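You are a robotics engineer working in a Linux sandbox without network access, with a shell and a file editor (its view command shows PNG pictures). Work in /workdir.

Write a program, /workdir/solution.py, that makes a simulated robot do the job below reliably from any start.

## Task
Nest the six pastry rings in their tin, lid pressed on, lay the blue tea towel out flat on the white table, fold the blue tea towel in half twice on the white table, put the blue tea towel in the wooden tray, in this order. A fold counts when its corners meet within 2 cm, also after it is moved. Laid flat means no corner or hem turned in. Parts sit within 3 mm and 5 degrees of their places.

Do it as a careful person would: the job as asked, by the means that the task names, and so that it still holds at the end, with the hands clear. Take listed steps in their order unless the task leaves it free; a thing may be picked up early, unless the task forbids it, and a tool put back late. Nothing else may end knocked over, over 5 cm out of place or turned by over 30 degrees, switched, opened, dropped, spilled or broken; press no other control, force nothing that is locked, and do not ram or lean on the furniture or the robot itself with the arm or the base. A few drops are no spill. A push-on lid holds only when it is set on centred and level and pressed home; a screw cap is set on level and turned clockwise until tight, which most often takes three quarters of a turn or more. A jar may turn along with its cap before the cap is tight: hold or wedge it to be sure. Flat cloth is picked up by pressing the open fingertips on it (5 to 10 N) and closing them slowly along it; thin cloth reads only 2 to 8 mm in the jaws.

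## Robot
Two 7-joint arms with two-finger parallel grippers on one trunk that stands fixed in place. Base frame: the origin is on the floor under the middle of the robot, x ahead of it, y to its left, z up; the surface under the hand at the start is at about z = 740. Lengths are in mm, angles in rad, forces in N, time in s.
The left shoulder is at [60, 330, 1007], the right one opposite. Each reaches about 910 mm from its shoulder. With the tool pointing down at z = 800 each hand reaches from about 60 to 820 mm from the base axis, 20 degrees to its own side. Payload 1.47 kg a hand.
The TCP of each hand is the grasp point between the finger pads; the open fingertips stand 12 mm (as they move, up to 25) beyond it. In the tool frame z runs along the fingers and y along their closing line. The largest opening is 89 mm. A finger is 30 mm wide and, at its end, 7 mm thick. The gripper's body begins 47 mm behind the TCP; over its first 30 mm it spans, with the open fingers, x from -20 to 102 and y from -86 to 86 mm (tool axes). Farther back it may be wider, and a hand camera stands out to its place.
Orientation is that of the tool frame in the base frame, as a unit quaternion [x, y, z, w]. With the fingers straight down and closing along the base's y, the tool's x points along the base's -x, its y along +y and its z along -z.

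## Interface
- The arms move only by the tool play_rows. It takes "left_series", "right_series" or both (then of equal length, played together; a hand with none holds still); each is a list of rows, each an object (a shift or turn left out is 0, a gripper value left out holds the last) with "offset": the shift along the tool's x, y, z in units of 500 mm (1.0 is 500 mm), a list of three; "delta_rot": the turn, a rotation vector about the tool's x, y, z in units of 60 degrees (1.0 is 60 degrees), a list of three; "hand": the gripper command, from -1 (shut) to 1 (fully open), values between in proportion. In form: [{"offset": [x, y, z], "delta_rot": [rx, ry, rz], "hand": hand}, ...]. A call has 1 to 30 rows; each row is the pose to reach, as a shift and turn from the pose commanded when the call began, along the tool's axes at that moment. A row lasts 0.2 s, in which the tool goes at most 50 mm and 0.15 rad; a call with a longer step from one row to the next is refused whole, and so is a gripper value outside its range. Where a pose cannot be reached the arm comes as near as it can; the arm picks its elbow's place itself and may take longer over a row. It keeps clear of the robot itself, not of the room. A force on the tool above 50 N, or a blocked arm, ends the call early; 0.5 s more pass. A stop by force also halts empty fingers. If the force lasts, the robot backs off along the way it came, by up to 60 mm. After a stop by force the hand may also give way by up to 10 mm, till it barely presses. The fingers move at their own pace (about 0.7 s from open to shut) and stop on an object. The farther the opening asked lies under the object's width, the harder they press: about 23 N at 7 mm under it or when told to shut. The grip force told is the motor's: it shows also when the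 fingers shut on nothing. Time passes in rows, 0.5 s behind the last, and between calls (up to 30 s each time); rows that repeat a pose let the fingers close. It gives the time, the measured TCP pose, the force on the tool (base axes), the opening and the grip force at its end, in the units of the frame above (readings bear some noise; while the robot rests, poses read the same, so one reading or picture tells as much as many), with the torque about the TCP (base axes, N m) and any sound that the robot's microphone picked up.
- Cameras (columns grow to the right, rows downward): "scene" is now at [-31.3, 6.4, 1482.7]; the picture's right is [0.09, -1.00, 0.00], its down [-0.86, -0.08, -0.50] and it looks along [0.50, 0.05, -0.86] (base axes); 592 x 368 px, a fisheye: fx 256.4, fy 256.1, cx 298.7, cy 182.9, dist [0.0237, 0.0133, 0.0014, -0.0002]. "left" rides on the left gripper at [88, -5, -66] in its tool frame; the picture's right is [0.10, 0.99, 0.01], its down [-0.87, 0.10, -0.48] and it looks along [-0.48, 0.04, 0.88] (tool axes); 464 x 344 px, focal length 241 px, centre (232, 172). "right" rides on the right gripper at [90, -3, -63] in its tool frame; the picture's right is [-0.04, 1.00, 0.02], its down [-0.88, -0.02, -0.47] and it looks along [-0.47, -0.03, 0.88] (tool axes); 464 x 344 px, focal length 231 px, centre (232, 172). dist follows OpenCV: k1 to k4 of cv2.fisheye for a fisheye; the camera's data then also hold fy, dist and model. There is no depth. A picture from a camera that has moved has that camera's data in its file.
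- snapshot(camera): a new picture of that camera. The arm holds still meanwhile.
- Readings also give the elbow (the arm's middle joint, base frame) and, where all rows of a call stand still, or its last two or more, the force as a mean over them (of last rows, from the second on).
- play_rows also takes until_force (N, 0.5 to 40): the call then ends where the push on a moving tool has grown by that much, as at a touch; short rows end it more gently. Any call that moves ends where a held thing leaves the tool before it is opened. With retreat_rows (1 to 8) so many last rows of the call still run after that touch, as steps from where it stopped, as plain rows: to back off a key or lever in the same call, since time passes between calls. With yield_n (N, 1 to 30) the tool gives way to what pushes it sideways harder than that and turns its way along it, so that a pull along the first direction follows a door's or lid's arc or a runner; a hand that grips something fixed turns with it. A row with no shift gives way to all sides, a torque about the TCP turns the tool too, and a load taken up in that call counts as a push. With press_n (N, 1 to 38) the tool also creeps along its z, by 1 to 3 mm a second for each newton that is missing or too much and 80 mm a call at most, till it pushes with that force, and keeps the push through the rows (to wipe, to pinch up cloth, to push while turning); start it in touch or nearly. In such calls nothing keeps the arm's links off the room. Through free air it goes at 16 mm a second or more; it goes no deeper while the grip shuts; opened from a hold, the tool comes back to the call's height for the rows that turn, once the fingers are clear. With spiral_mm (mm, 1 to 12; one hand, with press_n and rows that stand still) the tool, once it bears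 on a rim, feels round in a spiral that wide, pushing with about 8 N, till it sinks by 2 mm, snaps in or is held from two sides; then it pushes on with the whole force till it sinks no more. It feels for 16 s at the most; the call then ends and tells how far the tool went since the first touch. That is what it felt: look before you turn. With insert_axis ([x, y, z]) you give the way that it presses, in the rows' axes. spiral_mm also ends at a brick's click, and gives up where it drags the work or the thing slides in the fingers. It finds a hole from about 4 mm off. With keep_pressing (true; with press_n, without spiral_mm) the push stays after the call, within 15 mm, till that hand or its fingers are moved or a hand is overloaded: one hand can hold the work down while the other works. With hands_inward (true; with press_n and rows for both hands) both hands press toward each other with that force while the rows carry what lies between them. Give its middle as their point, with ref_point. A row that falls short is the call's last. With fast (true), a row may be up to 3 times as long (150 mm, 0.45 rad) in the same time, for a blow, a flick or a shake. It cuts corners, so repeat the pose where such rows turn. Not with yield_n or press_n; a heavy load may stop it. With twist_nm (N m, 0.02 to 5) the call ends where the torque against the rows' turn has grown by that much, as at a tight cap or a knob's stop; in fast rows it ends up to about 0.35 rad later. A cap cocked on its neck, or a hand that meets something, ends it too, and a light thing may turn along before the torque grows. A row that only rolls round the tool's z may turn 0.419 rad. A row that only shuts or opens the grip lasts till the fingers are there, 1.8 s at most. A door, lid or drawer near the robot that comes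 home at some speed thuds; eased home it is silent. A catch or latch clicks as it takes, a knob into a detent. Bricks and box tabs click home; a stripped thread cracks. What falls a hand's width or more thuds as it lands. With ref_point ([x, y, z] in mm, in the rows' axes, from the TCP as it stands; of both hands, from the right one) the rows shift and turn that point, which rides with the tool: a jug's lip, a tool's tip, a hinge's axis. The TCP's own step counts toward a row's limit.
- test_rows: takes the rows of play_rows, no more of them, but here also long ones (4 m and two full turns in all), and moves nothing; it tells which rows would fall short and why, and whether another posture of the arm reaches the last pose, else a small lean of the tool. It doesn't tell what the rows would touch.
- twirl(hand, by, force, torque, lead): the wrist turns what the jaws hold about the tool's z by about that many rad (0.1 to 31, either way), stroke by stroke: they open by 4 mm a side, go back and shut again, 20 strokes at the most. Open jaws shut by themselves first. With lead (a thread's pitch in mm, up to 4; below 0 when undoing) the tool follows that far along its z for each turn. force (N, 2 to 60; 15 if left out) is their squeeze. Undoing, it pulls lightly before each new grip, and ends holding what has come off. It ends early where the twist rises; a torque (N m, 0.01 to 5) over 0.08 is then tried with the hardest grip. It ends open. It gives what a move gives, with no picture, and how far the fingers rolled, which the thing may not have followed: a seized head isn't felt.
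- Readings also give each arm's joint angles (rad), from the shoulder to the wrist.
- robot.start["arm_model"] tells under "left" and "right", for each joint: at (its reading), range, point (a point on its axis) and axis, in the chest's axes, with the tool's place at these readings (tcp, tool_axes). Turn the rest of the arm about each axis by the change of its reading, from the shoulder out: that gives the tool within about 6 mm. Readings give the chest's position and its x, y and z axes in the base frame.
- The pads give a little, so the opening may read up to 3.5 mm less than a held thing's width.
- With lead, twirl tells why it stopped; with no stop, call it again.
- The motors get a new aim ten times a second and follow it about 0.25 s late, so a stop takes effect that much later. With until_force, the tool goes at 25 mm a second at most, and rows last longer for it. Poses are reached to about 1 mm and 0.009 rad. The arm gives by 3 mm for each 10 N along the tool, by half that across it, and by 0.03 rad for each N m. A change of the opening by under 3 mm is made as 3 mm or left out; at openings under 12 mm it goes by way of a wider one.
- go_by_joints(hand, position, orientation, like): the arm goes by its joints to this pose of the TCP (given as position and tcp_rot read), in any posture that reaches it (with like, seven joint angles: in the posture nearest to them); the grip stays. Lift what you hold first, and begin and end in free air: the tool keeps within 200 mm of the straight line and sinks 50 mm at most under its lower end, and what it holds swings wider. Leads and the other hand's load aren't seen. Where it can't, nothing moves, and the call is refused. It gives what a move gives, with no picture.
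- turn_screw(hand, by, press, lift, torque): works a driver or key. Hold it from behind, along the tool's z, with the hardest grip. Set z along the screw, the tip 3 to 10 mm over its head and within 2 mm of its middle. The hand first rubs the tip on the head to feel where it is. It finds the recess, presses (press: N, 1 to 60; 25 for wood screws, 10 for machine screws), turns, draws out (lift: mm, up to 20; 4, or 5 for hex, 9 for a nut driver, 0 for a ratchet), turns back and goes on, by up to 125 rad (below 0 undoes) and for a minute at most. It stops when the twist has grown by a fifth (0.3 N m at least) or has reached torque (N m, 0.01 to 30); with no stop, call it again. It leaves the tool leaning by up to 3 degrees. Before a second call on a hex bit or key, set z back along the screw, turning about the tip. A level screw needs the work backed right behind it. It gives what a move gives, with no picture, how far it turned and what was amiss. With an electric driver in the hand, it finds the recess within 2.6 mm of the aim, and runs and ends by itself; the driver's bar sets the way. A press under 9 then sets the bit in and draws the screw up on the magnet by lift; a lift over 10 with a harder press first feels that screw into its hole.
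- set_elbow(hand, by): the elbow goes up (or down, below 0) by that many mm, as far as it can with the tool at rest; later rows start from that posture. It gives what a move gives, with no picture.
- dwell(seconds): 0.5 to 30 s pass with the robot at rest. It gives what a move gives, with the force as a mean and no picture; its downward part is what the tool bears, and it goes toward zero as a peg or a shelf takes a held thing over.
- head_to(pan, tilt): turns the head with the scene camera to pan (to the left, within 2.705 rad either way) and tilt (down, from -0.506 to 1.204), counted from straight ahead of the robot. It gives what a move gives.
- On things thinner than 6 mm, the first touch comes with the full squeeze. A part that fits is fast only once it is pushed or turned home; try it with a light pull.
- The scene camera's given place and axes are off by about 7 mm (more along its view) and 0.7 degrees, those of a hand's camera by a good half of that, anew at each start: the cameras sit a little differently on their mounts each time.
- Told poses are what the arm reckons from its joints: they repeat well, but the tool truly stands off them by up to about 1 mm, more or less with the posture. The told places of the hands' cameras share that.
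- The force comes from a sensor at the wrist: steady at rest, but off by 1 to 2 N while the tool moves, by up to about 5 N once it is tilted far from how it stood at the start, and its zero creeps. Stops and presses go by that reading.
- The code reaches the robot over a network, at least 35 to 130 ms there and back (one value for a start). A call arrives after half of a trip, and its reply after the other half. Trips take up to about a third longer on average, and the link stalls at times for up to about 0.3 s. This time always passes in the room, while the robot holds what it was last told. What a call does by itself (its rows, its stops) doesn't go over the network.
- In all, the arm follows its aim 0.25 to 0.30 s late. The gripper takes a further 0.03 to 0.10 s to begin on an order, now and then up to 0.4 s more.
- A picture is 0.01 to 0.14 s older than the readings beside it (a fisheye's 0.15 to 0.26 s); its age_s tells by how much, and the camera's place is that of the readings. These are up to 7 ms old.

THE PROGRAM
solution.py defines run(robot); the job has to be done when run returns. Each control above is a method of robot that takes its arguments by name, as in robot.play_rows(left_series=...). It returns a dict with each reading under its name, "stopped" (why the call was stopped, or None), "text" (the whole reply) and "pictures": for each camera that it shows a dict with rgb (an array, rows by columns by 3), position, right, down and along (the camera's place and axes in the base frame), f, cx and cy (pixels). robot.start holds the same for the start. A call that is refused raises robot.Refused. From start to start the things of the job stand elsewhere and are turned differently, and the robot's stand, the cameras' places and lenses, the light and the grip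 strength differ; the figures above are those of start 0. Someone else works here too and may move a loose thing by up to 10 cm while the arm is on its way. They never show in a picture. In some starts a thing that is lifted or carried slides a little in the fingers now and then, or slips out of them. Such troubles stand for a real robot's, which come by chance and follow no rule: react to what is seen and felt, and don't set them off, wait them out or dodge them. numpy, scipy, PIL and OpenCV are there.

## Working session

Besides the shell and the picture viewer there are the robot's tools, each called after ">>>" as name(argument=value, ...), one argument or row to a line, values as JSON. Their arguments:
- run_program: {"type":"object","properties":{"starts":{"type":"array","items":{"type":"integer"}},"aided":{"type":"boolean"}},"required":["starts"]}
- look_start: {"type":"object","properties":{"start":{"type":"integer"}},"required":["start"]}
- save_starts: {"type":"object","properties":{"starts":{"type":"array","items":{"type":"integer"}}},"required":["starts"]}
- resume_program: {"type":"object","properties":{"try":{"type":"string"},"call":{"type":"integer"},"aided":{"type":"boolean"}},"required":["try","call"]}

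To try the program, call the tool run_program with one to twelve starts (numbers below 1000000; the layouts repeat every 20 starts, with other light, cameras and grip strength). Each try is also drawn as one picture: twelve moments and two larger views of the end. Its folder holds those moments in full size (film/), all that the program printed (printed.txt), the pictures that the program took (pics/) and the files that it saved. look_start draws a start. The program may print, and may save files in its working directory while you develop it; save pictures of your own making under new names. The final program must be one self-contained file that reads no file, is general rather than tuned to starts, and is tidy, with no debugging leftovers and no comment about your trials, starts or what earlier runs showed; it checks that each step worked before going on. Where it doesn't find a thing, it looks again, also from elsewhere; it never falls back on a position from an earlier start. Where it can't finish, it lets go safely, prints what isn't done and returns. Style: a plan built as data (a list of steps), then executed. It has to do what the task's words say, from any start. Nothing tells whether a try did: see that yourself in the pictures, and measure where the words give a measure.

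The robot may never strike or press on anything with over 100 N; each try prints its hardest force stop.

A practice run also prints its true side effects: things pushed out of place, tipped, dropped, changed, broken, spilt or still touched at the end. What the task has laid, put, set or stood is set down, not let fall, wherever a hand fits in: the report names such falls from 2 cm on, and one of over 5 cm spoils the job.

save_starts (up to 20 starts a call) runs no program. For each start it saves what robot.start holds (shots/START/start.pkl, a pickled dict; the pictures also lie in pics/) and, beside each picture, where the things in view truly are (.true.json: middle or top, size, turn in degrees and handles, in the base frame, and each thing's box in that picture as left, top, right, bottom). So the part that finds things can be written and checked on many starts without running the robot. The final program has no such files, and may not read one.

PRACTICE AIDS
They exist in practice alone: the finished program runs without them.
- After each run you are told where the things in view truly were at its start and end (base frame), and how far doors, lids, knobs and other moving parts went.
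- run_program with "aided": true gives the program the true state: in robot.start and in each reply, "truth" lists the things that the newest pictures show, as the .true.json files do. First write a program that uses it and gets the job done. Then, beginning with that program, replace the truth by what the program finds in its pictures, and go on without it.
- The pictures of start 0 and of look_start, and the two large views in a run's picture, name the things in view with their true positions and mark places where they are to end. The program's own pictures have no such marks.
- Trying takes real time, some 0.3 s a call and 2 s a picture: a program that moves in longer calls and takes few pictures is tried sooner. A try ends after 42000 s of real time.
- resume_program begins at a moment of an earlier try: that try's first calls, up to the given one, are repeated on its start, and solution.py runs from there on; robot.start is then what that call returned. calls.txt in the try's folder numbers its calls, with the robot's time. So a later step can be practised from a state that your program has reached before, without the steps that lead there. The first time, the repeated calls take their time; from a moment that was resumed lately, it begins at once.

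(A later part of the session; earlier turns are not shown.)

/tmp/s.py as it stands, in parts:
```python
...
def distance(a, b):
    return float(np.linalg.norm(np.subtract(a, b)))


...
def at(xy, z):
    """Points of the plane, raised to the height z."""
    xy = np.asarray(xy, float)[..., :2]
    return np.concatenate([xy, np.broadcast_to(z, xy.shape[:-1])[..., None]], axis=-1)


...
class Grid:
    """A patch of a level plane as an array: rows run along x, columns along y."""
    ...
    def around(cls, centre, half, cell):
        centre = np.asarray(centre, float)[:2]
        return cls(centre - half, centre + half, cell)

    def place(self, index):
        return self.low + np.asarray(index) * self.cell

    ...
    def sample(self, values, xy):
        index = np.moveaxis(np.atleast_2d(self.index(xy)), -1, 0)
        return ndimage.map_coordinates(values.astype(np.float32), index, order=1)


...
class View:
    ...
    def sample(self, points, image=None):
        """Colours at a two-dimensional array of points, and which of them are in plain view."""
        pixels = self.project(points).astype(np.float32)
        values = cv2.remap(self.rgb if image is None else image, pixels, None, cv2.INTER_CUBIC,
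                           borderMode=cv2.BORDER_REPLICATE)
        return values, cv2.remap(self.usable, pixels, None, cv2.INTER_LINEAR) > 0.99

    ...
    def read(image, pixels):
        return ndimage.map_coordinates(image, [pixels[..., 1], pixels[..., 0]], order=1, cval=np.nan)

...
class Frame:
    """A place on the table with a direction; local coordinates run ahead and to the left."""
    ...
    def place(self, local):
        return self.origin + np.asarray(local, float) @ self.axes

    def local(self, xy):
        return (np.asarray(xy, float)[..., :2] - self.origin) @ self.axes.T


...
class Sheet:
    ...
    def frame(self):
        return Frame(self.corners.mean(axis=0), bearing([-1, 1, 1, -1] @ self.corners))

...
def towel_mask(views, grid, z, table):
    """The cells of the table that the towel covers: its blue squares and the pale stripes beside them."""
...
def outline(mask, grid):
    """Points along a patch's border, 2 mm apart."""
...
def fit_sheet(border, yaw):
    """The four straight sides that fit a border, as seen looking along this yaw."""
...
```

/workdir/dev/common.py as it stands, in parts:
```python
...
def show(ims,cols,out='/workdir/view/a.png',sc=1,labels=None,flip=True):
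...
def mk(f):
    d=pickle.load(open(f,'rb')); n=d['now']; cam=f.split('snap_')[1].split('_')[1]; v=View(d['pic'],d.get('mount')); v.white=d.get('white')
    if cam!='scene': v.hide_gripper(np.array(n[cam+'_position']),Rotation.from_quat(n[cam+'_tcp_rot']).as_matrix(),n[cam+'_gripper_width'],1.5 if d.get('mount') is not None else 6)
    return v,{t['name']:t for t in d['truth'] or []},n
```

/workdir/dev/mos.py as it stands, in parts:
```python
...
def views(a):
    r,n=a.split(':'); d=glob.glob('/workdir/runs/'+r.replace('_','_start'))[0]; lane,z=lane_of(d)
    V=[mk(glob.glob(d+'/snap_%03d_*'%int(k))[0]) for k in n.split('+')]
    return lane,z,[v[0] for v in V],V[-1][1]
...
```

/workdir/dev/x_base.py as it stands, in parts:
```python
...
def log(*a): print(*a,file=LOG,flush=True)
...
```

```bash
cd /workdir && cat src/00_head.py src/34_cloth.py src/90_plan.py && cat dev/z25.py dev/mkx.sh dev/mk.sh && cat dev/t36.py
```

```text
"""Nest six pastry rings in their tin, close it, then spread, fold and put away a tea towel.

Lengths are in mm, angles in rad and forces in N; places are in the robot's base frame.
"""
from contextlib import suppress
from dataclasses import dataclass
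from functools import partial
from typing import Callable, Optional

import cv2
import numpy as np
from scipy import ndimage, optimize, signal
from scipy.spatial.distance import cdist
from scipy.spatial.transform import Rotation

HANDS = ("left", "right")
SIDE = {"left": 1, "right": -1}
OTHER = {"left": "right", "right": "left"}
SHOULDER = {hand: np.array([60.0, 330.0 * SIDE[hand]]) for hand in HANDS}
EASY_REACH = 630.0  # from the shoulder, seen from above, with the tool pointing down
FULL_REACH = 690.0
LEAST_REACH = 215.0
SHOULDER_Z = 1007.0
ARM_LENGTH = 636.0  # from the shoulder to the wrist's bend, a little short of straight
WRIST_CRANK = 76.0
WRIST_LENGTH = 247.0
WRIST_RANGE = 2.85
EASY_POSTURE = [-0.4, -0.8, -0.1, 2.4, -0.1, 1.6, -2.1]  # of a parked arm, far from its joints' ends
OPEN = 89.0
FINGER_WIDTH = 30.0
FINGER_THICKNESS = 7.0
ROUGH_TABLE_Z = 740.0

RING_NAMES = ("largest", "large", "medium", "small", "very small", "smallest")
RING_RADII = (29.5, 25.7, 21.9, 18.1, 14.3, 10.5)
RING_HEIGHT = 30.0
WALL = 1.8
TIN_RADIUS = 34.1
TIN_HEIGHT = 37.0
TIN_FLOOR = 4.0
LID_RADIUS = 37.0
LID_HEIGHT = 9.0
LID_SEAT = 30.0  # the height of the lid's lower edge on the closed tin
KNOB_RADIUS = 11.0
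KNOB_TOP = 28.0
TRAY_SIZE = (300.0, 230.0)
TRAY_HEIGHT = 30.0
TRAY_FLOOR = 6.0
TOWEL_LENGTH = 470.0
TOWEL_WIDTH = 330.0
TOWEL_ROWS = 12  # of blue squares, each with a pale stripe on one side
STRIPE = 0.3  # the stripe's share of a row


class Stuck(Exception):
    """A step cannot be finished."""


# ---------------------------------------------------------------- the towel in pictures


@dataclass
class Tip:
    """A place where the towel's outline comes to a point."""
    place: np.ndarray
    inward: np.ndarray
    angle: float

    @property
    def square(self):
        return abs(self.angle - np.pi / 2) < 0.4


@dataclass
class Sheet:
    """A four-sided outline: its corners, counter-clockwise from the near right one, and its deepest flaw."""
    corners: np.ndarray
    flaw: float

    @property
    def sides(self):
        return np.linalg.norm(self.corners - np.roll(self.corners, -1, axis=0), axis=1)

    @property
    def frame(self):
        return Frame(self.corners.mean(axis=0), bearing([-1, 1, 1, -1] @ self.corners))

    def tip(self, index):
        corner = self.corners[index]
        return Tip(corner, unit(unit(self.corners[index - 1] - corner) + unit(self.corners[index - 3] - corner)), np.pi / 2)

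    def measures(self, length, width, slack):
        """Whether it is a clean rectangle of this length ahead and this width across."""
        return self.flaw < slack + 5 and np.abs(self.sides - [length, width] * 2).max() < slack


def grown(mask, by, grid):
    return ndimage.distance_transform_edt(~mask) * grid.cell <= by


def dye_map(views, points):
    """How blue these points look in the nearest pictures, and which of them any picture shows."""
    dye, seen = 0.0, 0.0
    for view in views:
        red, blue = view.tints()
        values, in_view = view.sample(points, (blue - red) * (blue > -0.12) * (view.rgb[..., 0] < 250))
        weight = in_view / np.linalg.norm(points - view.position, axis=-1) ** 8
        dye, seen = dye + values * weight, seen + weight
    return dye / (seen + 1e-60), seen > 0


def blue_squares(dye, grid):
    """The largest group of the towel's squares."""
    squares = dye > max(0.3, 0.55 * np.percentile(dye, 99.8))
    squares = ndimage.binary_opening(squares, iterations=int(np.ceil(1.4 / grid.cell)))
    return squares & largest_patch(grown(squares, 15, grid))


def towel_mask(views, grid, z, table):
    """The cells of the table that the towel covers: its blue squares and the pale stripes beside them."""
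    dye, seen = dye_map(views, at(grid.xy, z))
    seen &= table.local(grid.xy)[..., 0] > 0
    squares = blue_squares(dye * seen, grid)
    if squares.sum() * grid.cell ** 2 < 600:
        raise Stuck("the towel is not in sight")
    near = grown(squares, 16, grid) & seen
    around = grown(near, 25, grid) & ~near & seen
    mask = near & (dye > 0.075 + np.clip(np.median(dye[around]) if around.any() else 0, -0.03, 0.05))
    return largest_patch(ndimage.binary_fill_holes(~grown(~grown(mask, 14, grid), 14, grid)))


def hanging_dye(view, top, sideways, grid):
    """How blue an upright plane looks; the grid runs sideways and down from a point."""
    return dye_map([view], top + grid.xy @ [at(sideways, 0), (0, 0, -1)])[0]


def outline(mask, grid):
    """Points along a patch's border, 2 mm apart."""
    contours, _ = cv2.findContours(mask.astype(np.uint8), cv2.RETR_EXTERNAL, cv2.CHAIN_APPROX_NONE)
    points = ndimage.gaussian_filter1d(grid.place(max(contours, key=len)[:, 0, ::-1]), 1.5, axis=0, mode="wrap")
    points = np.vstack([points, points[:1]])
    run = np.r_[0, np.cumsum(np.linalg.norm(np.diff(points, axis=0), axis=1))]
    return np.stack([np.interp(np.arange(0, run[-1], 2.0), run, axis) for axis in points.T], axis=-1)


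def tip_at(border, index):
    """The tip at a point of the border; where straight edges meet there, it is their crossing."""
    sides = [border[(index + way * np.arange(8, 36)) % len(border)] for way in (1, -1)]
    middles = [side.mean(axis=0) for side in sides]
    ways = [unit(np.linspace(-1, 1, len(side)) @ side) for side in sides]
    angle = float(np.arccos(np.clip(ways[0] @ ways[1], -1, 1)))
    runs = np.linalg.lstsq(np.transpose([ways[0], -ways[1]]), middles[1] - middles[0], rcond=None)[0]
    crossing = middles[0] + runs[0] * ways[0]
    if abs(angle - np.pi / 2) < 0.35 and distance(crossing, border[index]) < 13:
        return Tip(crossing, unit(ways[0] + ways[1]), angle)
    return Tip(border[index], unit(np.mean(middles, axis=0) - border[index]), angle)


def find_tips(border):
    """The border's outward points."""
    chord = np.roll(border, -15, axis=0) - np.roll(border, 15, axis=0)
    out = border - np.roll(border, 15, axis=0)
    sense = np.sign(cv2.contourArea(border.astype(np.float32), oriented=True))
    bulge = sense * (out[:, 0] * chord[:, 1] - out[:, 1] * chord[:, 0]) / (np.linalg.norm(chord, axis=1) + 1e-9)
    peaks = (bulge > 10) & (bulge == ndimage.maximum_filter1d(bulge, 25, mode="wrap"))
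    return [tip_at(border, index) for index in np.flatnonzero(peaks)]


def farthest_tip(border, direction):
    return tip_at(border, int(np.argmax(border @ direction)))


def corner_likeness(views, tip, z):
    """How well the outline and the squares at a tip match those of an open corner, up to 1."""
    grid = Grid.around(tip.place, 90, 1.5)
    dye, _ = dye_map(views, at(grid.xy, z))
    patch = Grid((-18, -18), (54, 54), 3.0).xy.reshape(-1, 2)
    patch = patch[patch.sum(axis=1) < 75]
    bands = [np.where((patch * TOWEL_ROWS / TOWEL_LENGTH + start) % 1 < STRIPE, 0.3, 1.0) * (patch > 0) for start in (0, STRIPE)]
    models = [first[:, 0] * second[:, 1] for first in bands for second in bands]
    places = Grid.around(tip.place, 12, 3.0).xy.reshape(-1, 1, 2)
    seen = np.vstack([grid.sample(dye, Frame(places, bearing(tip.inward) - np.pi / 4 + swing).place(patch))
                      for swing in np.linspace(-0.5, 0.5, 9)])
    return float(np.nan_to_num(1 - cdist(models, seen, "correlation")).max())


def edge_middles(views, corners, z):
    """The middles of the flat towel's left and right edges, counted off on its rows of squares."""
    starts, ways = corners[[3, 0]], corners[[2, 1]] - corners[[3, 0]]
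    run = (np.arange(20 * TOWEL_ROWS) + 0.5) / (20 * TOWEL_ROWS)
    dye, _ = dye_map(views, at(np.linspace(*(starts[:, None] + run[:, None] * ways[:, None]), 64), z))
    first_square = (1 - STRIPE) / 2 * np.sign(dye[:, 1:5].mean() - dye[:, -5:-1].mean())
    wave = np.exp(2j * np.pi * (TOWEL_ROWS * run - first_square)) * (np.abs(run - 0.5) < 2 / TOWEL_ROWS)
    ahead = np.angle([strip.mean(axis=0) @ wave for strip in (dye[2:10], dye[-10:-2])]) / (2 * np.pi * TOWEL_ROWS)
    return starts + (0.5 + ahead[:, None]) * ways


def fit_sheet(border, yaw):
    """The four straight sides that fit a border, as seen looking along this yaw."""
    turned = yaw + wrap(np.radians(cv2.minAreaRect(border.astype(np.float32))[2]) - yaw, np.pi / 2)
    normals, offsets = [], []
    for outward in turned + np.pi / 2 * np.arange(-2, 2):
        side = Frame(np.zeros(2), outward)
        out, along = side.local(border).T
        fitted = chosen = (out > out.max() - 45) & (np.abs(along - along.mean()) < 0.44 * np.ptp(along))
        if chosen.sum() < 10:
            raise Stuck("the towel does not have four sides")
        for _ in range(4):
            slope, offset = np.polyfit(along[fitted], out[fitted], 1)
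            off = np.abs(out - slope * along - offset)
            fitted = chosen & (off <= np.percentile(off[chosen], 75))
        normals.append(side.place((1.0, -slope)))
        offsets.append(offset)
    corners = np.array([np.linalg.solve([normals[i], normals[i - 3]], [offsets[i], offsets[i - 3]]) for i in range(4)])
    off = np.abs(border @ np.transpose(normals) - offsets).min(axis=1)
    blunt = np.linalg.norm(border - corners[:, None], axis=-1).min(axis=1)
    return Sheet(corners, float(max(off.max(), blunt.max())))


# ---------------------------------------------------------------- the plan


@dataclass
class Step:
    """A step of the job. Its functions raise Stuck where they fail.

    check: looks whether the step's result holds; the steps without one test theirs as they go.
    """
    name: str
    work: Callable
    let_go: Callable
    tries: int
    check: Optional[Callable] = None


def make_plan(bench):
    tin, towel, park = TinWork(bench), TowelWork(bench), partial(bench.park, *HANDS)
    return [
        Step("look over the table", bench.explore, park, 3),
        *[Step(f"nest the {name} ring", partial(tin.nest, radius), tin.let_go, 7)
          for name, radius in zip(RING_NAMES, RING_RADII)],
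        Step("press the lid on", tin.close, tin.let_go, 7),
        Step("lay the towel out flat", towel.spread, towel.let_go, 10, partial(towel.sheet, 0)),
        Step("fold the towel in half", towel.fold, towel.let_go, 5, partial(towel.sheet, 1)),
        Step("fold the towel in half again", towel.fold_again, towel.let_go, 5, partial(towel.sheet, 2)),
        Step("put the towel in the tray", towel.put_away, towel.let_go, 4, towel.check_put_away),
        Step("clear the hands", park, park, 2),
    ]


def succeeds(step, action):
    try:
        if action:
            action()
    except Stuck as trouble:
        print(f"{step.name}: {trouble}")
        return False
    return True


def run(robot):
    """Work through the plan; after a failure, go on behind the last step whose result still holds."""
    plan, done = make_plan(Bench(robot)), 0
    while done < len(plan):
        step = plan[done]
        if succeeds(step, step.work) and succeeds(step, step.check):
            done += 1
            continue
        succeeds(step, step.let_go)
        step.tries -= 1
        if not step.tries:
            print("Not done:", "; ".join(step.name for step in plan[done:-1]))
            return
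        while done and not succeeds(plan[done - 1], plan[done - 1].check):
            done -= 1
    print("Done.")
def gaps(c): return 'gaps '+' '.join('%d%d:%d'%(i,j,distance(c[i],c[j])) for i in range(4) for j in range(i))+' top %d'%(TRUTH['blue tea towel']['top_z']-Z)
def exp(b,w):
    global Z; Z=b.z
    rig,hands,lane=b.rig,w.hands,w.lane
    carry=hands.carry; n=[0]
    def c2(goals,step=30.0,**o):
        g=goals.get('right')
        if WATCH and isinstance(g,list) and len(g)==5:
            n[0]+=1
            for k,p in enumerate(g):
                carry({'right':p},step,**o)
                if n[0]==2:
                    if k==0: carry({'left':hands.spot('left',lane.place((330,20)),200,0.4*np.pi,(-0.35,-1.05))},step=45)
                    snap(rig,'left','lay%d'%k)
            return
        carry(goals,step,**o)
    hands.carry=c2
    cl=hands.clasp
    def c3(*a):
        print(gaps(rep('before clasp',()))); r=cl(*a); print(gaps(rep('clasped',('right','scene')))); return r
    hands.clasp=c3
    w.put_away(); s=w.in_tray(); print(gaps(rep('tray put',('right',))),s.sides.round(),s.flaw)
WATCH=True
#!/bin/bash
# mkx.sh "rundirs" experiment.py... : solution that loads the matching state and calls exp(b,w)
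cd /workdir
S=$(for d in $1; do grep -h '^STATE' $d/log.txt | tail -1 | cut -d' ' -f3-; done | paste -sd,)
cat > dev/yr.py <<F
def run(robot):
    begin(robot); b=Bench(robot); w=TowelWork(b); snap(b.rig,'scene','first'); t=TRUTH['linen tray']['top']
    load_state(b,min([$S],key=lambda s:distance(s['tray'][0],t[:2]))); save_state(b)
    global rep
    def rep(tag,cams=('scene',)):
        vs=[snap(b.rig,cam,tag.replace(' ','')) for cam in cams]; c=np.array(TRUTH['blue tea towel']['own_corners'],float); c=np.c_[w.lane.local(c),c[:,2]-b.z]
        print(tag,'#%d s%d'%(STATE['calls'],STATE['n']),' '.join('%d,%d,%d'%tuple(p) for p in c.round()),'/'.join('%.1f'%b.rig.opening(h) for h in HANDS if b.rig.opening(h)<20)); return c
    try: exp(b,w)
    except Stuck as e: log('STUCK',e); print('STUCK',e); rep('stuck')
F
shift
bash dev/mk.sh dev/y_base.py "$@" dev/yr.py
#!/bin/bash
# usage: mk.sh experiment.py  -> solution.py = src + helpers + experiment
cd /workdir; cat src/*.py dev/x_base.py "$@" > solution.py; python3 -m py_compile solution.py
import re,ast,os
exec(open('/workdir/dev/common.py').read())
ims=[];lab=[]
def gap(c): return int(cdist(c,c).max())
for d in sys.argv[1:]:
    L=open(d+'/log.txt').read().split('\n'); pre=edge=None; cl=''
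    for i,l in enumerate(L):
        m=re.search(r'TOWEL (\[\[.*\]\])',l); c=np.array(ast.literal_eval(m.group(1))) if m else None
        if ' snap ' in l: sn=int(l.split()[2])
        if l.startswith('< sheet (., 2)'): pre=c
        if l.startswith('< slide_to_edge (., 2'): edge=c
        if l.startswith('< clasp'): cl=l.split('(')[-1]
        if l.startswith('< put_away'):
            j=next(j for j in range(i,len(L)) if ' snap ' in L[j]); n=int(L[j].split()[2]); v,T,_=mk(glob.glob(d+'/snap_%03d*'%n)[0]); t=T['linen tray']; tr=Frame(np.array(t['top'][:2]),np.radians(t['yaw']+90))
            c=np.array(T['blue tea towel']['own_corners']); s=re.search(r'sides(.*?\]) flaw([\d.]+)',L[j+1])
            print(d[5:],n,'call',L[j].split()[0],'gaps',gap(pre),gap(edge),gap(c),'grip',cl,np.c_[tr.local(c),c[:,2]-t['top'][2]].round().astype(int).tolist(),s.groups() if s else L[j+1][:50],'top',T['blue tea towel']['top_z']-t['top'][2])
            G=Grid((-165,-130),(165,130),1.0); ims.append(v.sample(at(tr.place(G.xy),t['top'][2]+5))[0]*1.3); lab.append('%s:%d g%d'%(d[14:],n,gap(c)))
show(ims,5,labels=lab)
```

```bash
cd /workdir && cat dev/t37.py && python3 dev/t37.py runs/083_start* runs/075_start* 2>&1 | cut -c1-260; ls runs | tail -40 | tr '\n' ' '
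```

```text
import re,ast,os
exec(open('/workdir/dev/common.py').read())
A=[]
for d in sys.argv[1:]:
    L=open(d+'/log.txt').read().split('\n'); S=[l for l in L if l.startswith('STATE')]
    if not S: continue
    s=ast.literal_eval(S[0].split(' ',2)[2]); tab=Frame(np.array(s['table'][0]),s['table'][1]); order=None
    f=lambda v:'(%d,%d|%d)'%tuple(np.round(v))
    for i,l in enumerate(L):
        m=re.search(r'TOWEL (\[\[.*\]\])',l)
        if m: c=np.array(ast.literal_eval(m.group(1)),float); c=np.c_[tab.local(c),c[:,2]-s['z']]
        if ' snap ' in l: sn=int(l.split()[2])
        if l.startswith('  #'): cn=l.split()[0]
        if l.startswith('< sheet (., 0)'):
            k=np.argsort(c[:,0]); near=k[:2][np.argsort(c[k[:2],1])]; far=k[2:][np.argsort(c[k[2:],1])]; order=[far[0],near[0],near[1],far[1]]  # bottom..top after two folds
            flat='skew %d z%s'%(distance(c[near[0],:2],c[far[1],:2])-distance(c[near[1],:2],c[far[0],:2]),c[order,2].astype(int).tolist())
        if l.startswith('< clasp'): cl=l.split(', ')[-1][:3]
        if l.startswith('< scoop'): sc=l.split('(')[-1][:3]
        if l.startswith('< fold (.)') or l.startswith('< slide_to_edge (., 1') or l.startswith('< slide_to_edge (.)'):
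            q=c[order]; o='R%s L%s'%(f(q[1]-q[0]),f(q[2]-q[3]))
            if 'fold' in l: first=o
            else: slid=o+cn
        if l.startswith('< fold_again'):
            q=c[order]-np.r_[c[order[0],:2],0]; print(d[5:8]+'_'+d[14:]+':%d'%(sn+2),cn,flat,'| f1',first,'| slid',slid,'| grips',cl,sc,'| f2',*[f(p) for p in q],'gap',int(cdist(q,q).max())); A.append(d[5:8]+'_'+d[14:]+':%d'%(sn+2))
open('/tmp/f2.txt','w').write(' '.join(A))
083_64:92 #351 skew -5 z[8, 1, 1, 1] | f1 R(0,10|1) L(2,7|0) | slid R(-3,11|3) L(1,7|2)#324 | grips 2.3 2.3 | f2 (0,0|3) (15,-5|2) (3,-9|9) (3,-10|7) gap 15
083_66:127 #456 skew -10 z[8, 6, 1, 15] | f1 R(0,4|9) L(-1,6|7) | slid R(-11,3|16) L(-13,6|10)#429 | grips 2.7 2.7 | f2 (0,0|4) (11,-7|3) (-10,-2|7) (-7,-4|3) gap 21
083_69:87 #317 skew -8 z[3, 3, 3, 13] | f1 R(0,0|3) L(-1,2|8) | slid R(-3,2|6) L(-7,4|16)#290 | grips 2.8 2.4 | f2 (0,0|1) (9,-5|1) (-6,-7|9) (-7,-7|1) gap 17
083_70:86 #323 skew 2 z[0, 6, 0, 0] | f1 R(2,-2|6) L(-2,-6|1) | slid R(-2,-3|3) L(-2,-7|0)#296 | grips 2.4 2.4 | f2 (0,0|1) (5,-6|1) (-2,-10|4) (-2,-15|2) gap 15
083_70:138 #526 skew 28 z[0, 0, 0, 5] | f1 R(-16,-17|-6) L(1,-5|2) | slid R(-9,-17|-13) L(-2,-5|1)#499 | grips 2.9 2.4 | f2 (0,0|3) (-6,-20|3) (-28,-8|4) (-25,-18|1) gap 30
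083_74:93 #376 skew -3 z[0, 0, 0, 13] | f1 R(0,-1|2) L(1,-2|2) | slid R(-1,-1|2) L(-2,-2|3)#347 | grips 3.2 2.7 | f2 (0,0|1) (6,-7|2) (-8,-5|2) (-5,-13|1) gap 14
083_76:82 #301 skew -2 z[0, 0, 0, 0] | f1 R(-1,6|0) L(1,4|0) | slid R(-2,7|0) L(1,4|2)#274 | grips 2.9 2.5 | f2 (0,0|1) (13,-8|3) (-3,-8|6) (-1,-9|5) gap 16
083_79:81 #289 skew 7 z[0, 8, 0, 0] | f1 R(2,-4|8) L(1,-9|1) | slid R(-1,-6|4) L(1,-10|1)#262 | grips 2.6 3.2 | f2 (0,0|2) (3,-8|1) (1,-11|9) (-4,-13|8) gap 14
083_79:152 #548 skew -14 z[0, 15, 3, 7] | f1 R(2,10|11) L(0,5|14) | slid R(-2,11|19) L(-12,8|9)#521 | grips 2.9 2.6 | f2 (0,0|1) (13,-13|1) (-8,-10|10) (8,-4|1) gap 23
083_81:83 #299 skew -7 z[0, 4, 0, 0] | f1 R(2,6|3) L(0,4|0) | slid R(1,6|7) L(0,4|0)#271 | grips 2.9 2.4 | f2 (0,0|1) (10,-8|1) (-6,-6|7) (-5,-7|6) gap 16
083_81:167 #597 skew -3 z[10, 0, 0, 0] | f1 R(-2,7|1) L(-1,4|2) | slid R(-1,9|2) L(-2,4|1)#568 | grips 2.4 2.9 | f2 (0,0|2) (11,-5|4) (-15,3|6) (-14,0|6) gap 27
075_48:78 #282 skew -4 z[1, 1, 1, 1] | f1 R(-1,6|1) L(0,3|1) | slid R(-1,6|0) L(0,5|3)#259 | grips 2.9 2.4 | f2 (0,0|1) (10,-7|1) (2,-8|9) (3,-10|8) gap 12
075_52:87 #325 skew 7 z[0, 3, 0, 0] | f1 R(1,-7|3) L(-3,-5|1) | slid R(-1,-8|3) L(-3,-5|0)#302 | grips 2.9 2.5 | f2 (0,0|1) (2,-5|0) (5,-11|8) (6,-12|6) gap 13
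075_55:120 #423 skew 4 z[0, 0, 1, 6] | f1 R(1,-6|0) L(-2,-6|2) | slid R(3,-9|2) L(-12,-6|10)#400 | grips 3.2 8.1 | f2 (0,0|1) (2,-4|0) (3,-1|6) (-1,-3|4) gap 6
075_61:105 #381 skew 5 z[13, 3, 12, 7] | f1 R(2,2|15) L(4,-4|14) | slid R(-9,0|16) L(-10,-4|15)#357 | grips 2.9 6.4 | f2 (0,0|5) (9,-12|1) (15,-4|19) (5,-13|3) gap 21
065_start32 065_start35 065_start41 065_start43 065_start45 065_start47 066_start45 067_start45 068_start45 069_start45 070_start45 071_start45 072_start45 073_start45 074_start45 075_start48 075_start50 075_start51 075_start52 075_start55 075_start61 075_start63 075_start65 076_start8 077_start8 078_start8 079_start8 080_start8 081_start1 082_start63 083_start64 083_start66 083_start69 083_start70 083_start74 083_start76 083_start79 083_start81 084_start8 085_start8 
```

```bash
cd /workdir && python3 dev/t36.py runs/083_start* | cut -c1-220; cat dev/y6.py dev/lim.py dev/y_base.py dev/x_base.py
```

```text
083_start64 99 call #389 gaps 15 15 18 grip 88.50, 4.20) [[-115, 86, 7], [-104, 86, 1], [-100, 96, 4], [-116, 90, 7]] ('[233, 155, 236, 181]', '13.4') top 31.0
083_start66 134 call #493 gaps 21 21 16 grip 88.40, 4.10) [[-124, 86, 8], [-114, 76, 1], [-113, 86, 2], [-121, 85, 3]] ('[218, 138, 241, 185]', '14.4') top 47.0
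083_start69 96 call #359 gaps 17 19 13 grip 88.40, 6.40) [[116, -82, 10], [112, -75, 1], [108, -81, 1], [117, -87, 1]] ('[241, 169, 235, 148]', '12.0') top 31.0
083_start70 147 call #569 gaps 30 29 28 grip 88.30, 4.30) [[108, -73, 3], [101, -86, 4], [108, -88, 1], [92, -64, 3]] ('[234, 172, 239, 149]', '12.0') top 40.0
083_start74 100 call #415 gaps 14 13 12 grip 88.70, 6.00) [[-115, 88, 1], [-120, 89, 4], [-123, 92, 1], [-111, 91, 1]] ('[235, 150, 248, 180]', '10.9') top 33.0
083_start76 89 call #340 gaps 16 16 13 grip 88.60, 4.70) [[-121, 87, 4], [-114, 80, 1], [-108, 89, 1], [-121, 89, 3]] ('[242, 170, 234, 177]', '8.1') top 30.0
083_start79 88 call #327 gaps 14 19 23 grip 89.00, 4.80) [[116, -79, 2], [96, -81, 2], [99, -79, 1], [118, -72, 2]] ('[214, 176, 224, 139]', '21.3') top 36.0
083_start79 159 call #586 gaps 23 21 22 grip 88.30, 4.80) [[115, -79, 8], [113, -63, 1], [104, -83, 1], [114, -79, 1]] ('[235, 170, 234, 146]', '10.2') top 29.0
083_start81 92 call #340 gaps 16 18 12 grip 88.80, 5.20) [[115, -89, 8], [113, -82, 1], [107, -91, 2], [117, -92, 7]] ('[235, 176, 244, 151]', '14.3') top 28.0
083_start81 176 call #638 gaps 27 26 282 grip 88.80, 3.60) [[107, -82, 1], [109, -84, 8], [81, -100, 14], [-44, 151, 35]] ('[222, 253, 218, 243]', '82.7') top 51.0
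# full plan with logging and a wall-clock limit
T0=time.time(); LIMIT=LIMIT_MIN*60
_succ=succeeds; _mk=make_plan; B=[]
class TimeUp(Exception): pass
def make_plan(b): B.append(b); return _mk(b)
def succeeds(step,action):
    b=B[0]
    if action is step.work:
        if time.time()-T0>LIMIT and 'flat' in step.name: raise TimeUp
        if 'flat' in step.name and len(B)==1: B.append(0); save_state(b)
        log('STEP',step.name,'call',STATE['calls'],'min %.0f'%((time.time()-T0)/60))
    try:
        if action: action()
    except Stuck as e:
        log('STUCK',e); print(step.name+':',str(e)[-70:]); return False
    return True
def _after(name,cams):
    f=getattr(TowelWork,name)
    def w(self,*a):
        r=f(self,*a)
        for c in cams: snap(self.rig,c,'after_'+name)
        towel(name); return r
    setattr(TowelWork,name,w)
_after('hang',('scene',)); _after('lay_flat',HANDS)
_run=run
def run(robot):
    try: _run(robot)
    except TimeUp: print('time up')
LIMIT_MIN=42
import inspect as _insp, traceback
def _fmt(x):
    if isinstance(x,Part): return 'Part(%s r%.0f %.2f)'%(r1(x.centre),x.radius,x.score)
    if isinstance(x,Tip): return 'Tip(%s to%.0f a%.2f)'%(r1(x.place),np.degrees(bearing(x.inward)),x.angle)
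    if isinstance(x,Sheet): return 'Sheet(%s sides%s flaw%.1f)'%(x.corners.astype(int).tolist(),np.linalg.norm(x.corners-np.roll(x.corners,-1,0),axis=1).astype(int).tolist(),x.flaw)
    if isinstance(x,Frame): return 'Frame(%s %.1f)'%(r1(x.origin),np.degrees(x.yaw))
    if isinstance(x,np.ndarray): return str(r1(x)) if x.size<13 else 'array%s'%(x.shape,)
    if isinstance(x,(float,np.floating)): return '%.2f'%x
    if isinstance(x,(tuple,list)): return '('+', '.join(map(_fmt,x[:12]))+')'
    if isinstance(x,dict): return '{'+', '.join(k+':'+_fmt(v) for k,v in x.items())+'}'
    if isinstance(x,(View,Grid)) or hasattr(x,'rig'): return '.'
    return str(x)[:300]
def traced(f,name,after=None):
    def w(*a,**k):
        old=STATE['tag']; STATE['tag']=name
        try: r=f(*a,**k)
        finally: STATE['tag']=old
        log('<',name,_fmt(a),'->',_fmt(r),after(*a) if after else ''); return r
    return w
def trace(cls,*names,after=None):
    for n in names:
        if cls is None: globals()[n]=traced(globals()[n],n,after)
        else: setattr(cls,n,traced(getattr(cls,n),n,after))
def tintruth(*a):
    if 'ring tin' not in TRUTH: return ''
    c=np.array(TRUTH['ring tin']['centre'])
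    return 'TRUE tin %s '%c[:2]+' '.join('%s%s/%s'%(k[:7],(np.array(t['centre'])-c).astype(int),t.get('tilt')) for k,t in TRUTH.items() if ('pastry' in k or 'lid' in k) and distance(t['centre'][:2],c[:2])<45)
trace(Bench,'touch_table','find_tray','note','calibrate',after=lambda b,*a:_fmt((b.z,b.table,b.tray,b.parts)))
trace(None,'find_toppled'); trace(TinWork,'inspect','pick','stand_up','land','set_down','centre_ring','lower_into_tin')
trace(TinWork,'measure_nested','fetch',after=lambda t,*a:_fmt((t.tin,t.hollow))+tintruth())
trace(None,'trace_nested')
def _tw(*a):
    t=TRUTH.get('blue tea towel'); return 'TOWEL %s open %s'%(np.array(t['own_corners']).astype(int).tolist(),t['lies_open']) if t else ''
trace(TowelWork,*[n for n in vars(TowelWork) if n.startswith(('take_','open_','lay_','fold','put_','check','hang','square','sheet','slide','lying','untw','draw_'))],after=_tw)
trace(None,'fit_sheet',after=_tw)
trace(Hands,'stretch','gather','scoop','clasp','press',after=lambda h,*a:_fmt([h.rig.opening(k) for k in HANDS]))
def save_state(b):
    log('STATE',STATE['calls'],repr(dict(z=float(b.z),table=(b.table.origin.tolist(),float(b.table.yaw)),tray=(b.tray.origin.tolist(),float(b.tray.yaw)),tin=b.tin.centre.tolist(),mount={h:m.tolist() for h,m in b.rig.mount.items()},white={h:m.tolist() for h,m in b.rig.white.items()})))
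def load_state(b,s):
    b.z=s['z']; b.table=Frame(np.array(s['table'][0]),s['table'][1]); b.tray=Frame(np.array(s['tray'][0]),s['tray'][1]); b.tin=Part(np.array(s['tin']),TIN_RADIUS,1); b.rig.mount={h:np.array(m) for h,m in s['mount'].items()}; b.rig.white={h:np.array(m) for h,m in s['white'].items()}
# ---- experiment helpers (never in the final program)
import time, pickle
LOG=open('log.txt','w')
def log(*a): print(*a,file=LOG,flush=True)
def r1(a): return np.round(np.asarray(a,float),1).tolist()
TRUTH={}
_call=Rig.call
STATE=dict(n=0,calls=0,tag='')
def call(self,control,**kw):
    t=time.time(); r=_call(self,control,**kw); STATE['calls']+=1
    for th in (r.get('truth') or []): TRUTH[th['name']]=th
    if control=='snapshot':
        STATE['n']+=1
        pickle.dump(dict(pic=r['pictures'][kw['camera']],truth=r.get('truth'),mount=self.mount.get(kw['camera']),white=self.white.get(kw['camera']),now={k:v for k,v in self.now.items() if k not in('pictures','truth')}),open('snap_%03d_%s_%s.pkl'%(STATE['n'],kw['camera'],STATE['tag']),'wb'))
        log('  #%d snap %d %s'%(STATE['calls'],STATE['n'],kw['camera']))
    elif 'left_position' in r:
        hs=[h for h in HANDS if h+'_series' in kw or kw.get('hand')==h]
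        log('  #%d'%STATE['calls'],control[:4],len(kw.get(hs[0]+'_series',[])) if hs else '',{k:v for k,v in kw.items() if 'series' not in k and k not in('like','orientation')} or '','t=%.0f real %.1f'%(r['time'],time.time()-t),(r['stopped'] or '')[-110:-40],'REACH '+r['text'][max(0,r['text'].find('out of reach')-40):][:230] if 'out of reach' in r['text'] else '','HEARD '+r['text'].split('heard')[1][:20] if 'heard' in r['text'] else '',*[(h[0],r1(r[h+'_position']),r[h+'_contact_force'],r[h+'_gripper_width']) for h in hs])
    return r
Rig.call=call
def snap(g,cam,tag=''):
    STATE['tag']=tag; v=g.look(cam); STATE['tag']=''; return v
def towel(tag=''):
    t=TRUTH['blue tea towel']; c=np.array(t['own_corners'])
    log('TOWEL',tag,c.astype(int).tolist(),'open',t['lies_open'],'top',t['top_z'],'sides',[int(distance(c[i],c[(i+1)%4])) for i in range(4)],{k:v for k,v in t.items() if k not in('name','centre','corners','own_corners','lies_open','top_z','box')})
    return c
def begin(robot):
    for th in (robot.start.get('truth') or []): TRUTH[th['name']]=th
    return Rig(robot)
_paths=Rig.paths
def paths(self,goals,step,hold=0):
    P=_paths(self,goals,step,hold); n=len(next(iter(P.values())))
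    Q={h:P.get(h,[self.aim[h]]*n) for h in HANDS}
    c=min(clearance(a,b) for a,b in zip(Q['left'],Q['right'])); sl=min(arm_slack(h,t) for h in P for t in P[h])
    if c<25 or sl<-6: log('  ! clearance %.0f slack %.0f'%(c,sl))
    return P
Rig.paths=paths
```

View /workdir/view/a.png

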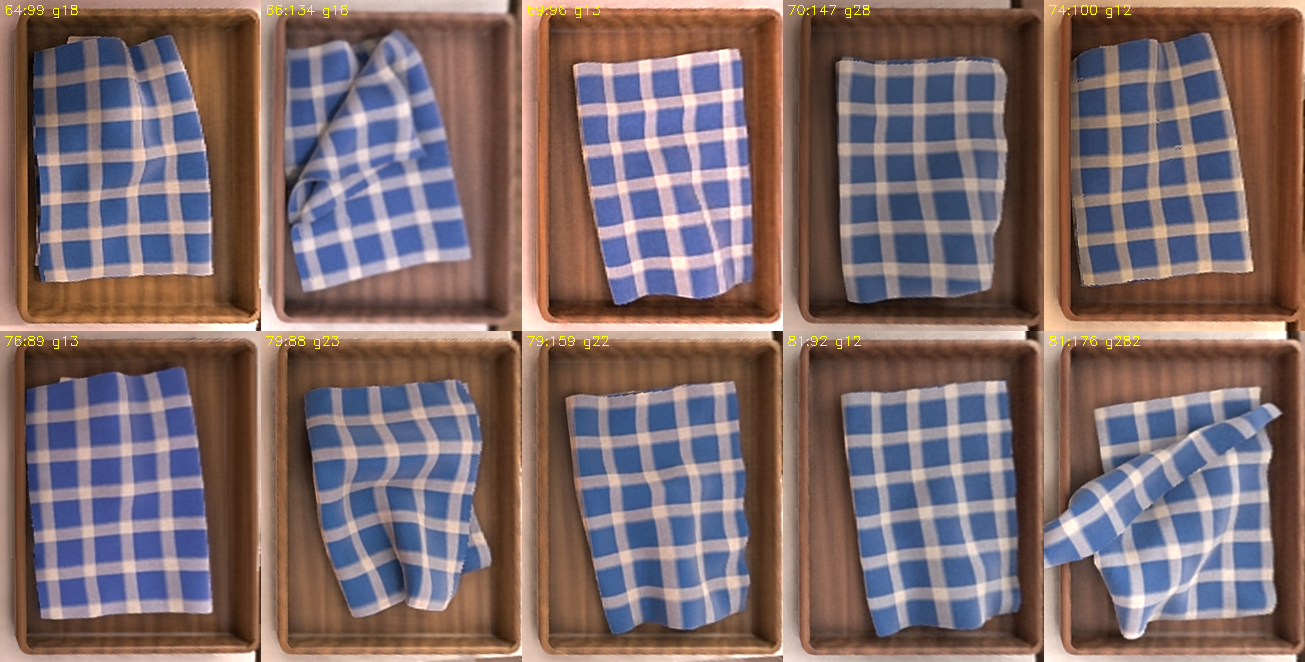

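```bash
cd /workdir && cat > dev/t38.py <<'E'
import re,ast,os
exec(open('/workdir/dev/common.py').read())
for d in sys.argv[1:]:
    L=open(d+'/log.txt').read().split('\n'); S=[l for l in L if l.startswith('STATE')]
    if not S: continue
    s=ast.literal_eval(S[0].split(' ',2)[2]); tab=Frame(np.array(s['table'][0]),s['table'][1]); out=[]
    for l in L:
        if l.startswith('< lay_flat') or l.startswith('< fold (.)'):
            if out: print(d[5:8]+'_'+d[14:],' | '.join(out))
            out=[]; on='lay_flat' in l
        if ' snap ' in l: sn=int(l.split()[2])
        if l.startswith('< fit_sheet') and on:
            m=np.array(ast.literal_eval(re.search(r'Sheet\((\[\[.*?\]\])',l).group(1)),float); c=np.array(ast.literal_eval(re.search(r'TOWEL (\[\[.*\]\])',l).group(1)),float)
            z=c[:,2]-s['z']; k=cdist(m,c[:,:2]).argmin(1); c=c[k,:2]
            sk=lambda c:distance(c[0],c[2])-distance(c[1],c[3])
            out.append('s%d %d/%d near%d,%d z%s f%s'%(sn,sk(m),sk(c),*tab.local(c)[[0,3],0],','.join('%d'%v for v in z[k]),re.search(r'flaw(\d+)',l).group(1)))
        if l.startswith('STUCK') and out and on: out.append('STUCK'); on=False
    if out: print(d[5:8]+'_'+d[14:],' | '.join(out))
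E
python3 dev/t38.py runs/083_start* runs/075_start*
```

```text
083_64 s72 17/-9 near42,30 z1,7,1,1 f20 | s74 0/-5 near19,8 z1,8,1,1 f12 | s76 0/-5 near21,9 z1,8,1,1 f13 | s78 -1/-5 near21,9 z1,8,1,1 f12 | s80 0/-5 near21,9 z1,8,1,1 f13
083_64 s141 1/-35 near35,43 z1,12,4,1 f19 | s143 15/-28 near14,21 z1,11,1,1 f18 | s145 -4/-35 near18,22 z1,2,1,1 f16 | s147 -5/-35 near18,22 z1,2,1,1 f16 | s149 -4/-35 near18,22 z1,2,1,1 f15
083_66 s107 11/2 near44,32 z6,23,17,2 f9 | s109 7/-2 near23,9 z6,23,17,1 f8 | s111 6/-10 near22,10 z6,8,15,1 f8 | s113 4/-10 near22,10 z6,8,15,1 f8 | s115 6/-10 near22,10 z6,8,15,1 f8
083_66 s173 15/-5 near51,44 z17,1,0,17 f12 | s175 8/-6 near27,17 z15,2,0,14 f12 | s177 5/-5 near29,16 z11,0,0,13 f11 | s179 3/-5 near29,16 z11,0,0,13 f11 | s181 5/-5 near29,16 z11,0,0,13 f12
083_69 s67 0/-8 near32,46 z1,19,13,5 f10 | s69 -3/-14 near12,24 z3,13,21,3 f11 | s71 -1/-8 near11,25 z3,3,13,3 f10 | s73 0/-8 near11,25 z3,3,13,3 f11 | s75 0/-8 near11,25 z3,3,13,3 f11
083_69 s139 11/-53 near36,50 z16,12,9,8 f25 | s141 6/-47 near11,28 z11,9,5,8 f23 | STUCK
083_70 s66 1/10 near35,50 z9,0,1,0 f11 | s68 4/7 near12,27 z8,0,0,0 f9 | s70 4/2 near14,27 z6,0,0,0 f8 | s72 4/2 near14,27 z6,0,0,0 f9 | s74 3/2 near14,27 z6,0,0,0 f8
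083_70 s118 8/38 near41,50 z0,0,6,0 f17 | s120 6/33 near19,28 z0,0,6,0 f18 | s122 6/28 near21,28 z0,0,5,0 f13 | s124 6/28 near21,28 z0,0,5,0 f14 | s126 7/28 near21,28 z0,0,5,0 f14
083_74 s73 -7/1 near27,35 z0,0,16,0 f12 | s75 -2/-2 near5,13 z0,0,17,0 f10 | s77 -7/-3 near5,13 z0,0,13,0 f15 | s79 -8/-3 near5,13 z0,0,13,0 f16 | s81 -6/-3 near5,13 z0,0,13,0 f16
083_76 s62 -4/-8 near40,30 z0,0,0,0 f11 | s64 -4/-3 near19,9 z0,0,0,0 f9 | s66 -5/-2 near20,10 z0,0,0,0 f9 | s68 -4/-2 near20,10 z0,0,0,0 f9 | s70 -5/-2 near20,10 z0,0,0,0 f9
083_79 s61 5/-3 near55,46 z12,0,0,0 f20 | s63 6/-5 near32,23 z11,0,0,0 f20 | s65 6/7 near32,23 z8,0,0,0 f9 | s67 6/7 near32,23 z8,0,0,0 f8 | s69 7/7 near32,23 z8,0,0,0 f9
083_79 s130 -14/-32 near53,32 z20,0,7,5 f12 | s132 -11/-25 near27,9 z17,0,8,3 f11 | s134 -11/-17 near25,10 z15,0,6,3 f9 | s136 -10/-17 near25,11 z16,0,7,3 f10 | s138 -10/-14 near24,12 z15,0,7,3 f8 | s140 -11/-14 near24,12 z15,0,7,3 f8
083_81 s63 4/-4 near31,29 z3,20,0,0 f13 | s65 0/-6 near9,8 z3,8,0,0 f12 | s67 0/-7 near10,8 z4,0,0,0 f13 | s69 0/-7 near10,8 z4,0,0,0 f13 | s71 0/-7 near10,8 z4,0,0,0 f13
083_81 s126 78/18 near230,230 z8,0,18,8 f72 | STUCK
083_81 s147 3/-4 near36,25 z0,14,0,0 f10 | s149 2/-3 near16,2 z0,13,0,0 f10 | s151 0/-3 near16,2 z0,10,0,0 f10 | s153 0/-3 near16,2 z0,10,0,0 f9 | s155 0/-3 near16,2 z0,10,0,0 f9
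075_48 s60 -12/-15 near48,33 z1,1,1,1 f11 | s62 -11/-9 near25,10 z1,1,1,1 f8 | s64 -6/-4 near34,20 z1,1,1,1 f7 | s66 -6/-4 near34,20 z1,1,1,1 f8 | s68 -7/-4 near34,20 z1,1,1,1 f8
075_50 s100 -7/-69 near38,53 z0,4,0,0 f25 | s102 -7/-67 near16,31 z0,4,0,0 f27 | s104 -3/-67 near39,53 z0,4,0,0 f25 | s106 -9/-69 near37,54 z0,4,1,0 f25 | s108 -7/-67 near37,54 z0,4,1,0 f25 | STUCK
075_52 s65 2/7 near28,42 z4,0,15,0 f12 | s67 0/7 near5,18 z3,0,0,0 f7 | s69 0/7 near6,20 z3,0,0,0 f7 | s71 1/7 near6,20 z3,0,0,0 f7 | s73 1/7 near6,20 z3,0,0,0 f7
075_55 s100 2/22 near31,53 z0,0,13,0 f16 | s102 5/15 near9,31 z0,0,10,0 f12 | s104 4/6 near11,28 z0,0,6,1 f11 | s106 6/5 near11,26 z0,0,6,1 f12 | s108 0/4 near12,26 z0,0,6,1 f11 | s110 0/4 near12,26 z0,0,6,1 f11
075_61 s79 3/15 near44,48 z3,19,13,12 f15 | s81 1/20 near22,27 z3,21,12,12 f11 | s83 0/5 near22,27 z3,13,7,12 f10 | s85 0/5 near24,28 z3,13,7,12 f9 | s87 -1/5 near24,28 z3,13,7,12 f10 | s89 -1/5 near24,28 z3,13,7,12 f10
075_65 s63 -9/-17 near45,32 z9,2,0,0 f13 | s65 -8/-13 near24,9 z9,4,0,0 f11 | s67 -8/-8 near24,12 z9,1,0,0 f9 | s69 -6/-8 near24,12 z9,1,0,0 f9 | s71 -7/-8 near24,12 z9,1,0,0 f9
075_65 s114 -12/-30 near50,46 z10,3,0,0 f22 | s116 -7/-25 near29,22 z10,3,0,0 f20 | s118 -3/-8 near34,34 z6,3,0,0 f12 | s120 -1/-5 near46,47 z7,3,0,0 f11 | s122 -2/-6 near71,72 z8,3,0,0 f10 | s124 -1/-6 near71,72 z8,3,0,0 f10 | STUCK
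```

```bash
cd /workdir && cat dev/common.py && cat > dev/t39.py <<'E'
import re,ast,os
exec(open('/workdir/dev/common.py').read())
ims=[];lab=[]
for a in sys.argv[1:]:
    r,n=a.split(':'); d='runs/%s_start%s'%tuple(r.split('_')); n=int(n)
    s=ast.literal_eval([l for l in open(d+'/log.txt') if l.startswith('STATE')][0].split(' ',2)[2]); tab=Frame(np.array(s['table'][0]),s['table'][1])
    V=[mk(glob.glob(d+'/snap_%03d*'%k)[0]) for k in (n-1,n)]; views=[v[0] for v in V]; c=np.array(V[1][1]['blue tea towel']['own_corners'])
    grid=Grid.around(c[:,:2].mean(0),380,1.5); b=outline(towel_mask(views,grid,s['z']+3,tab),grid); sh=fit_sheet(b,tab.yaw)
    for i in range(4):
        fr=Frame(sh.corners[i],sh.frame.yaw+i*np.pi/2); G=Grid((-20,-20),(75,75),0.6); v=views[i<2]
        im=np.ascontiguousarray(v.sample(at(fr.place(G.xy),s['z']+3))[0]*1.2); t=c[cdist([sh.corners[i]],c[:,:2]).argmin()]
        for p in (fr.local(b)+20)/0.6: cv2.circle(im,(int(p[1]),int(p[0])),0,(255,0,0),-1)
        p=(fr.local(t)+20)/0.6; cv2.circle(im,(int(p[1]),int(p[0])),3,(0,255,0),-1)
        ims.append(im); lab.append('%s c%d z%d b%d'%(a[4:],i,t[2]-s['z'],np.linalg.norm(b-sh.corners[i],axis=1).min()))
show(ims,8,labels=lab)
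E
python3 dev/t39.py 083_64:80 083_64:149 083_69:141 083_70:126 075_50:108 083_74:81 083_66:115 083_79:140 083_81:155 075_61:89 083_76:70 083_69:75
```

```text
import sys,glob,pickle,json,time
for _f in sorted(glob.glob('/workdir/src/*.py')): exec(compile(open(_f).read(),_f,'exec'))
def shot(i):
    s=pickle.load(open(f'/workdir/shots/{i}/start.pkl','rb')); th={}
    for c in ('scene','left','right'):
        for t in json.load(open(f'/workdir/shots/{i}/pics/000_{c}.true.json'))['things']: th[t['name']]=t
    return s,th
def load(f):
    d=pickle.load(open(f,'rb')); return d['pic'],{t['name']:t for t in d['truth'] or []},d['now']
def show(ims,cols,out='/workdir/view/a.png',sc=1,labels=None,flip=True):
    o=[]
    for k,im in enumerate(ims):
        im=np.clip(im,0,255).astype(np.uint8)
        if im.ndim==2: im=np.dstack([im]*3)
        if flip: im=im[::-1,::-1]
        im=cv2.resize(np.ascontiguousarray(im[:,:,::-1]),None,fx=sc,fy=sc,interpolation=cv2.INTER_AREA if sc<1 else cv2.INTER_CUBIC)
        if labels is not None: cv2.putText(im,str(labels[k]),(4,14),0,0.45,(0,255,255),1)
        o.append(im)
    H=max(i.shape[0] for i in o);W=max(i.shape[1] for i in o)
    o=[cv2.copyMakeBorder(i,0,H-i.shape[0],0,W-i.shape[1],0) for i in o]
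    while len(o)%cols: o.append(np.zeros_like(o[0]))
    cv2.imwrite(out,np.vstack([np.hstack(o[j:j+cols]) for j in range(0,len(o),cols)]))
def alltruth(d):
    t={}
    for f in sorted(glob.glob(d+'/snap*.pkl'))[:13][::-1]: t.update(load(f)[1])
    return t
def mk(f):
    d=pickle.load(open(f,'rb')); n=d['now']; cam=f.split('snap_')[1].split('_')[1]; v=View(d['pic'],d.get('mount')); v.white=d.get('white')
    if cam!='scene': v.hide_gripper(np.array(n[cam+'_position']),Rotation.from_quat(n[cam+'_tcp_rot']).as_matrix(),n[cam+'_gripper_width'],1.5 if d.get('mount') is not None else 6)
    return v,{t['name']:t for t in d['truth'] or []},n
```

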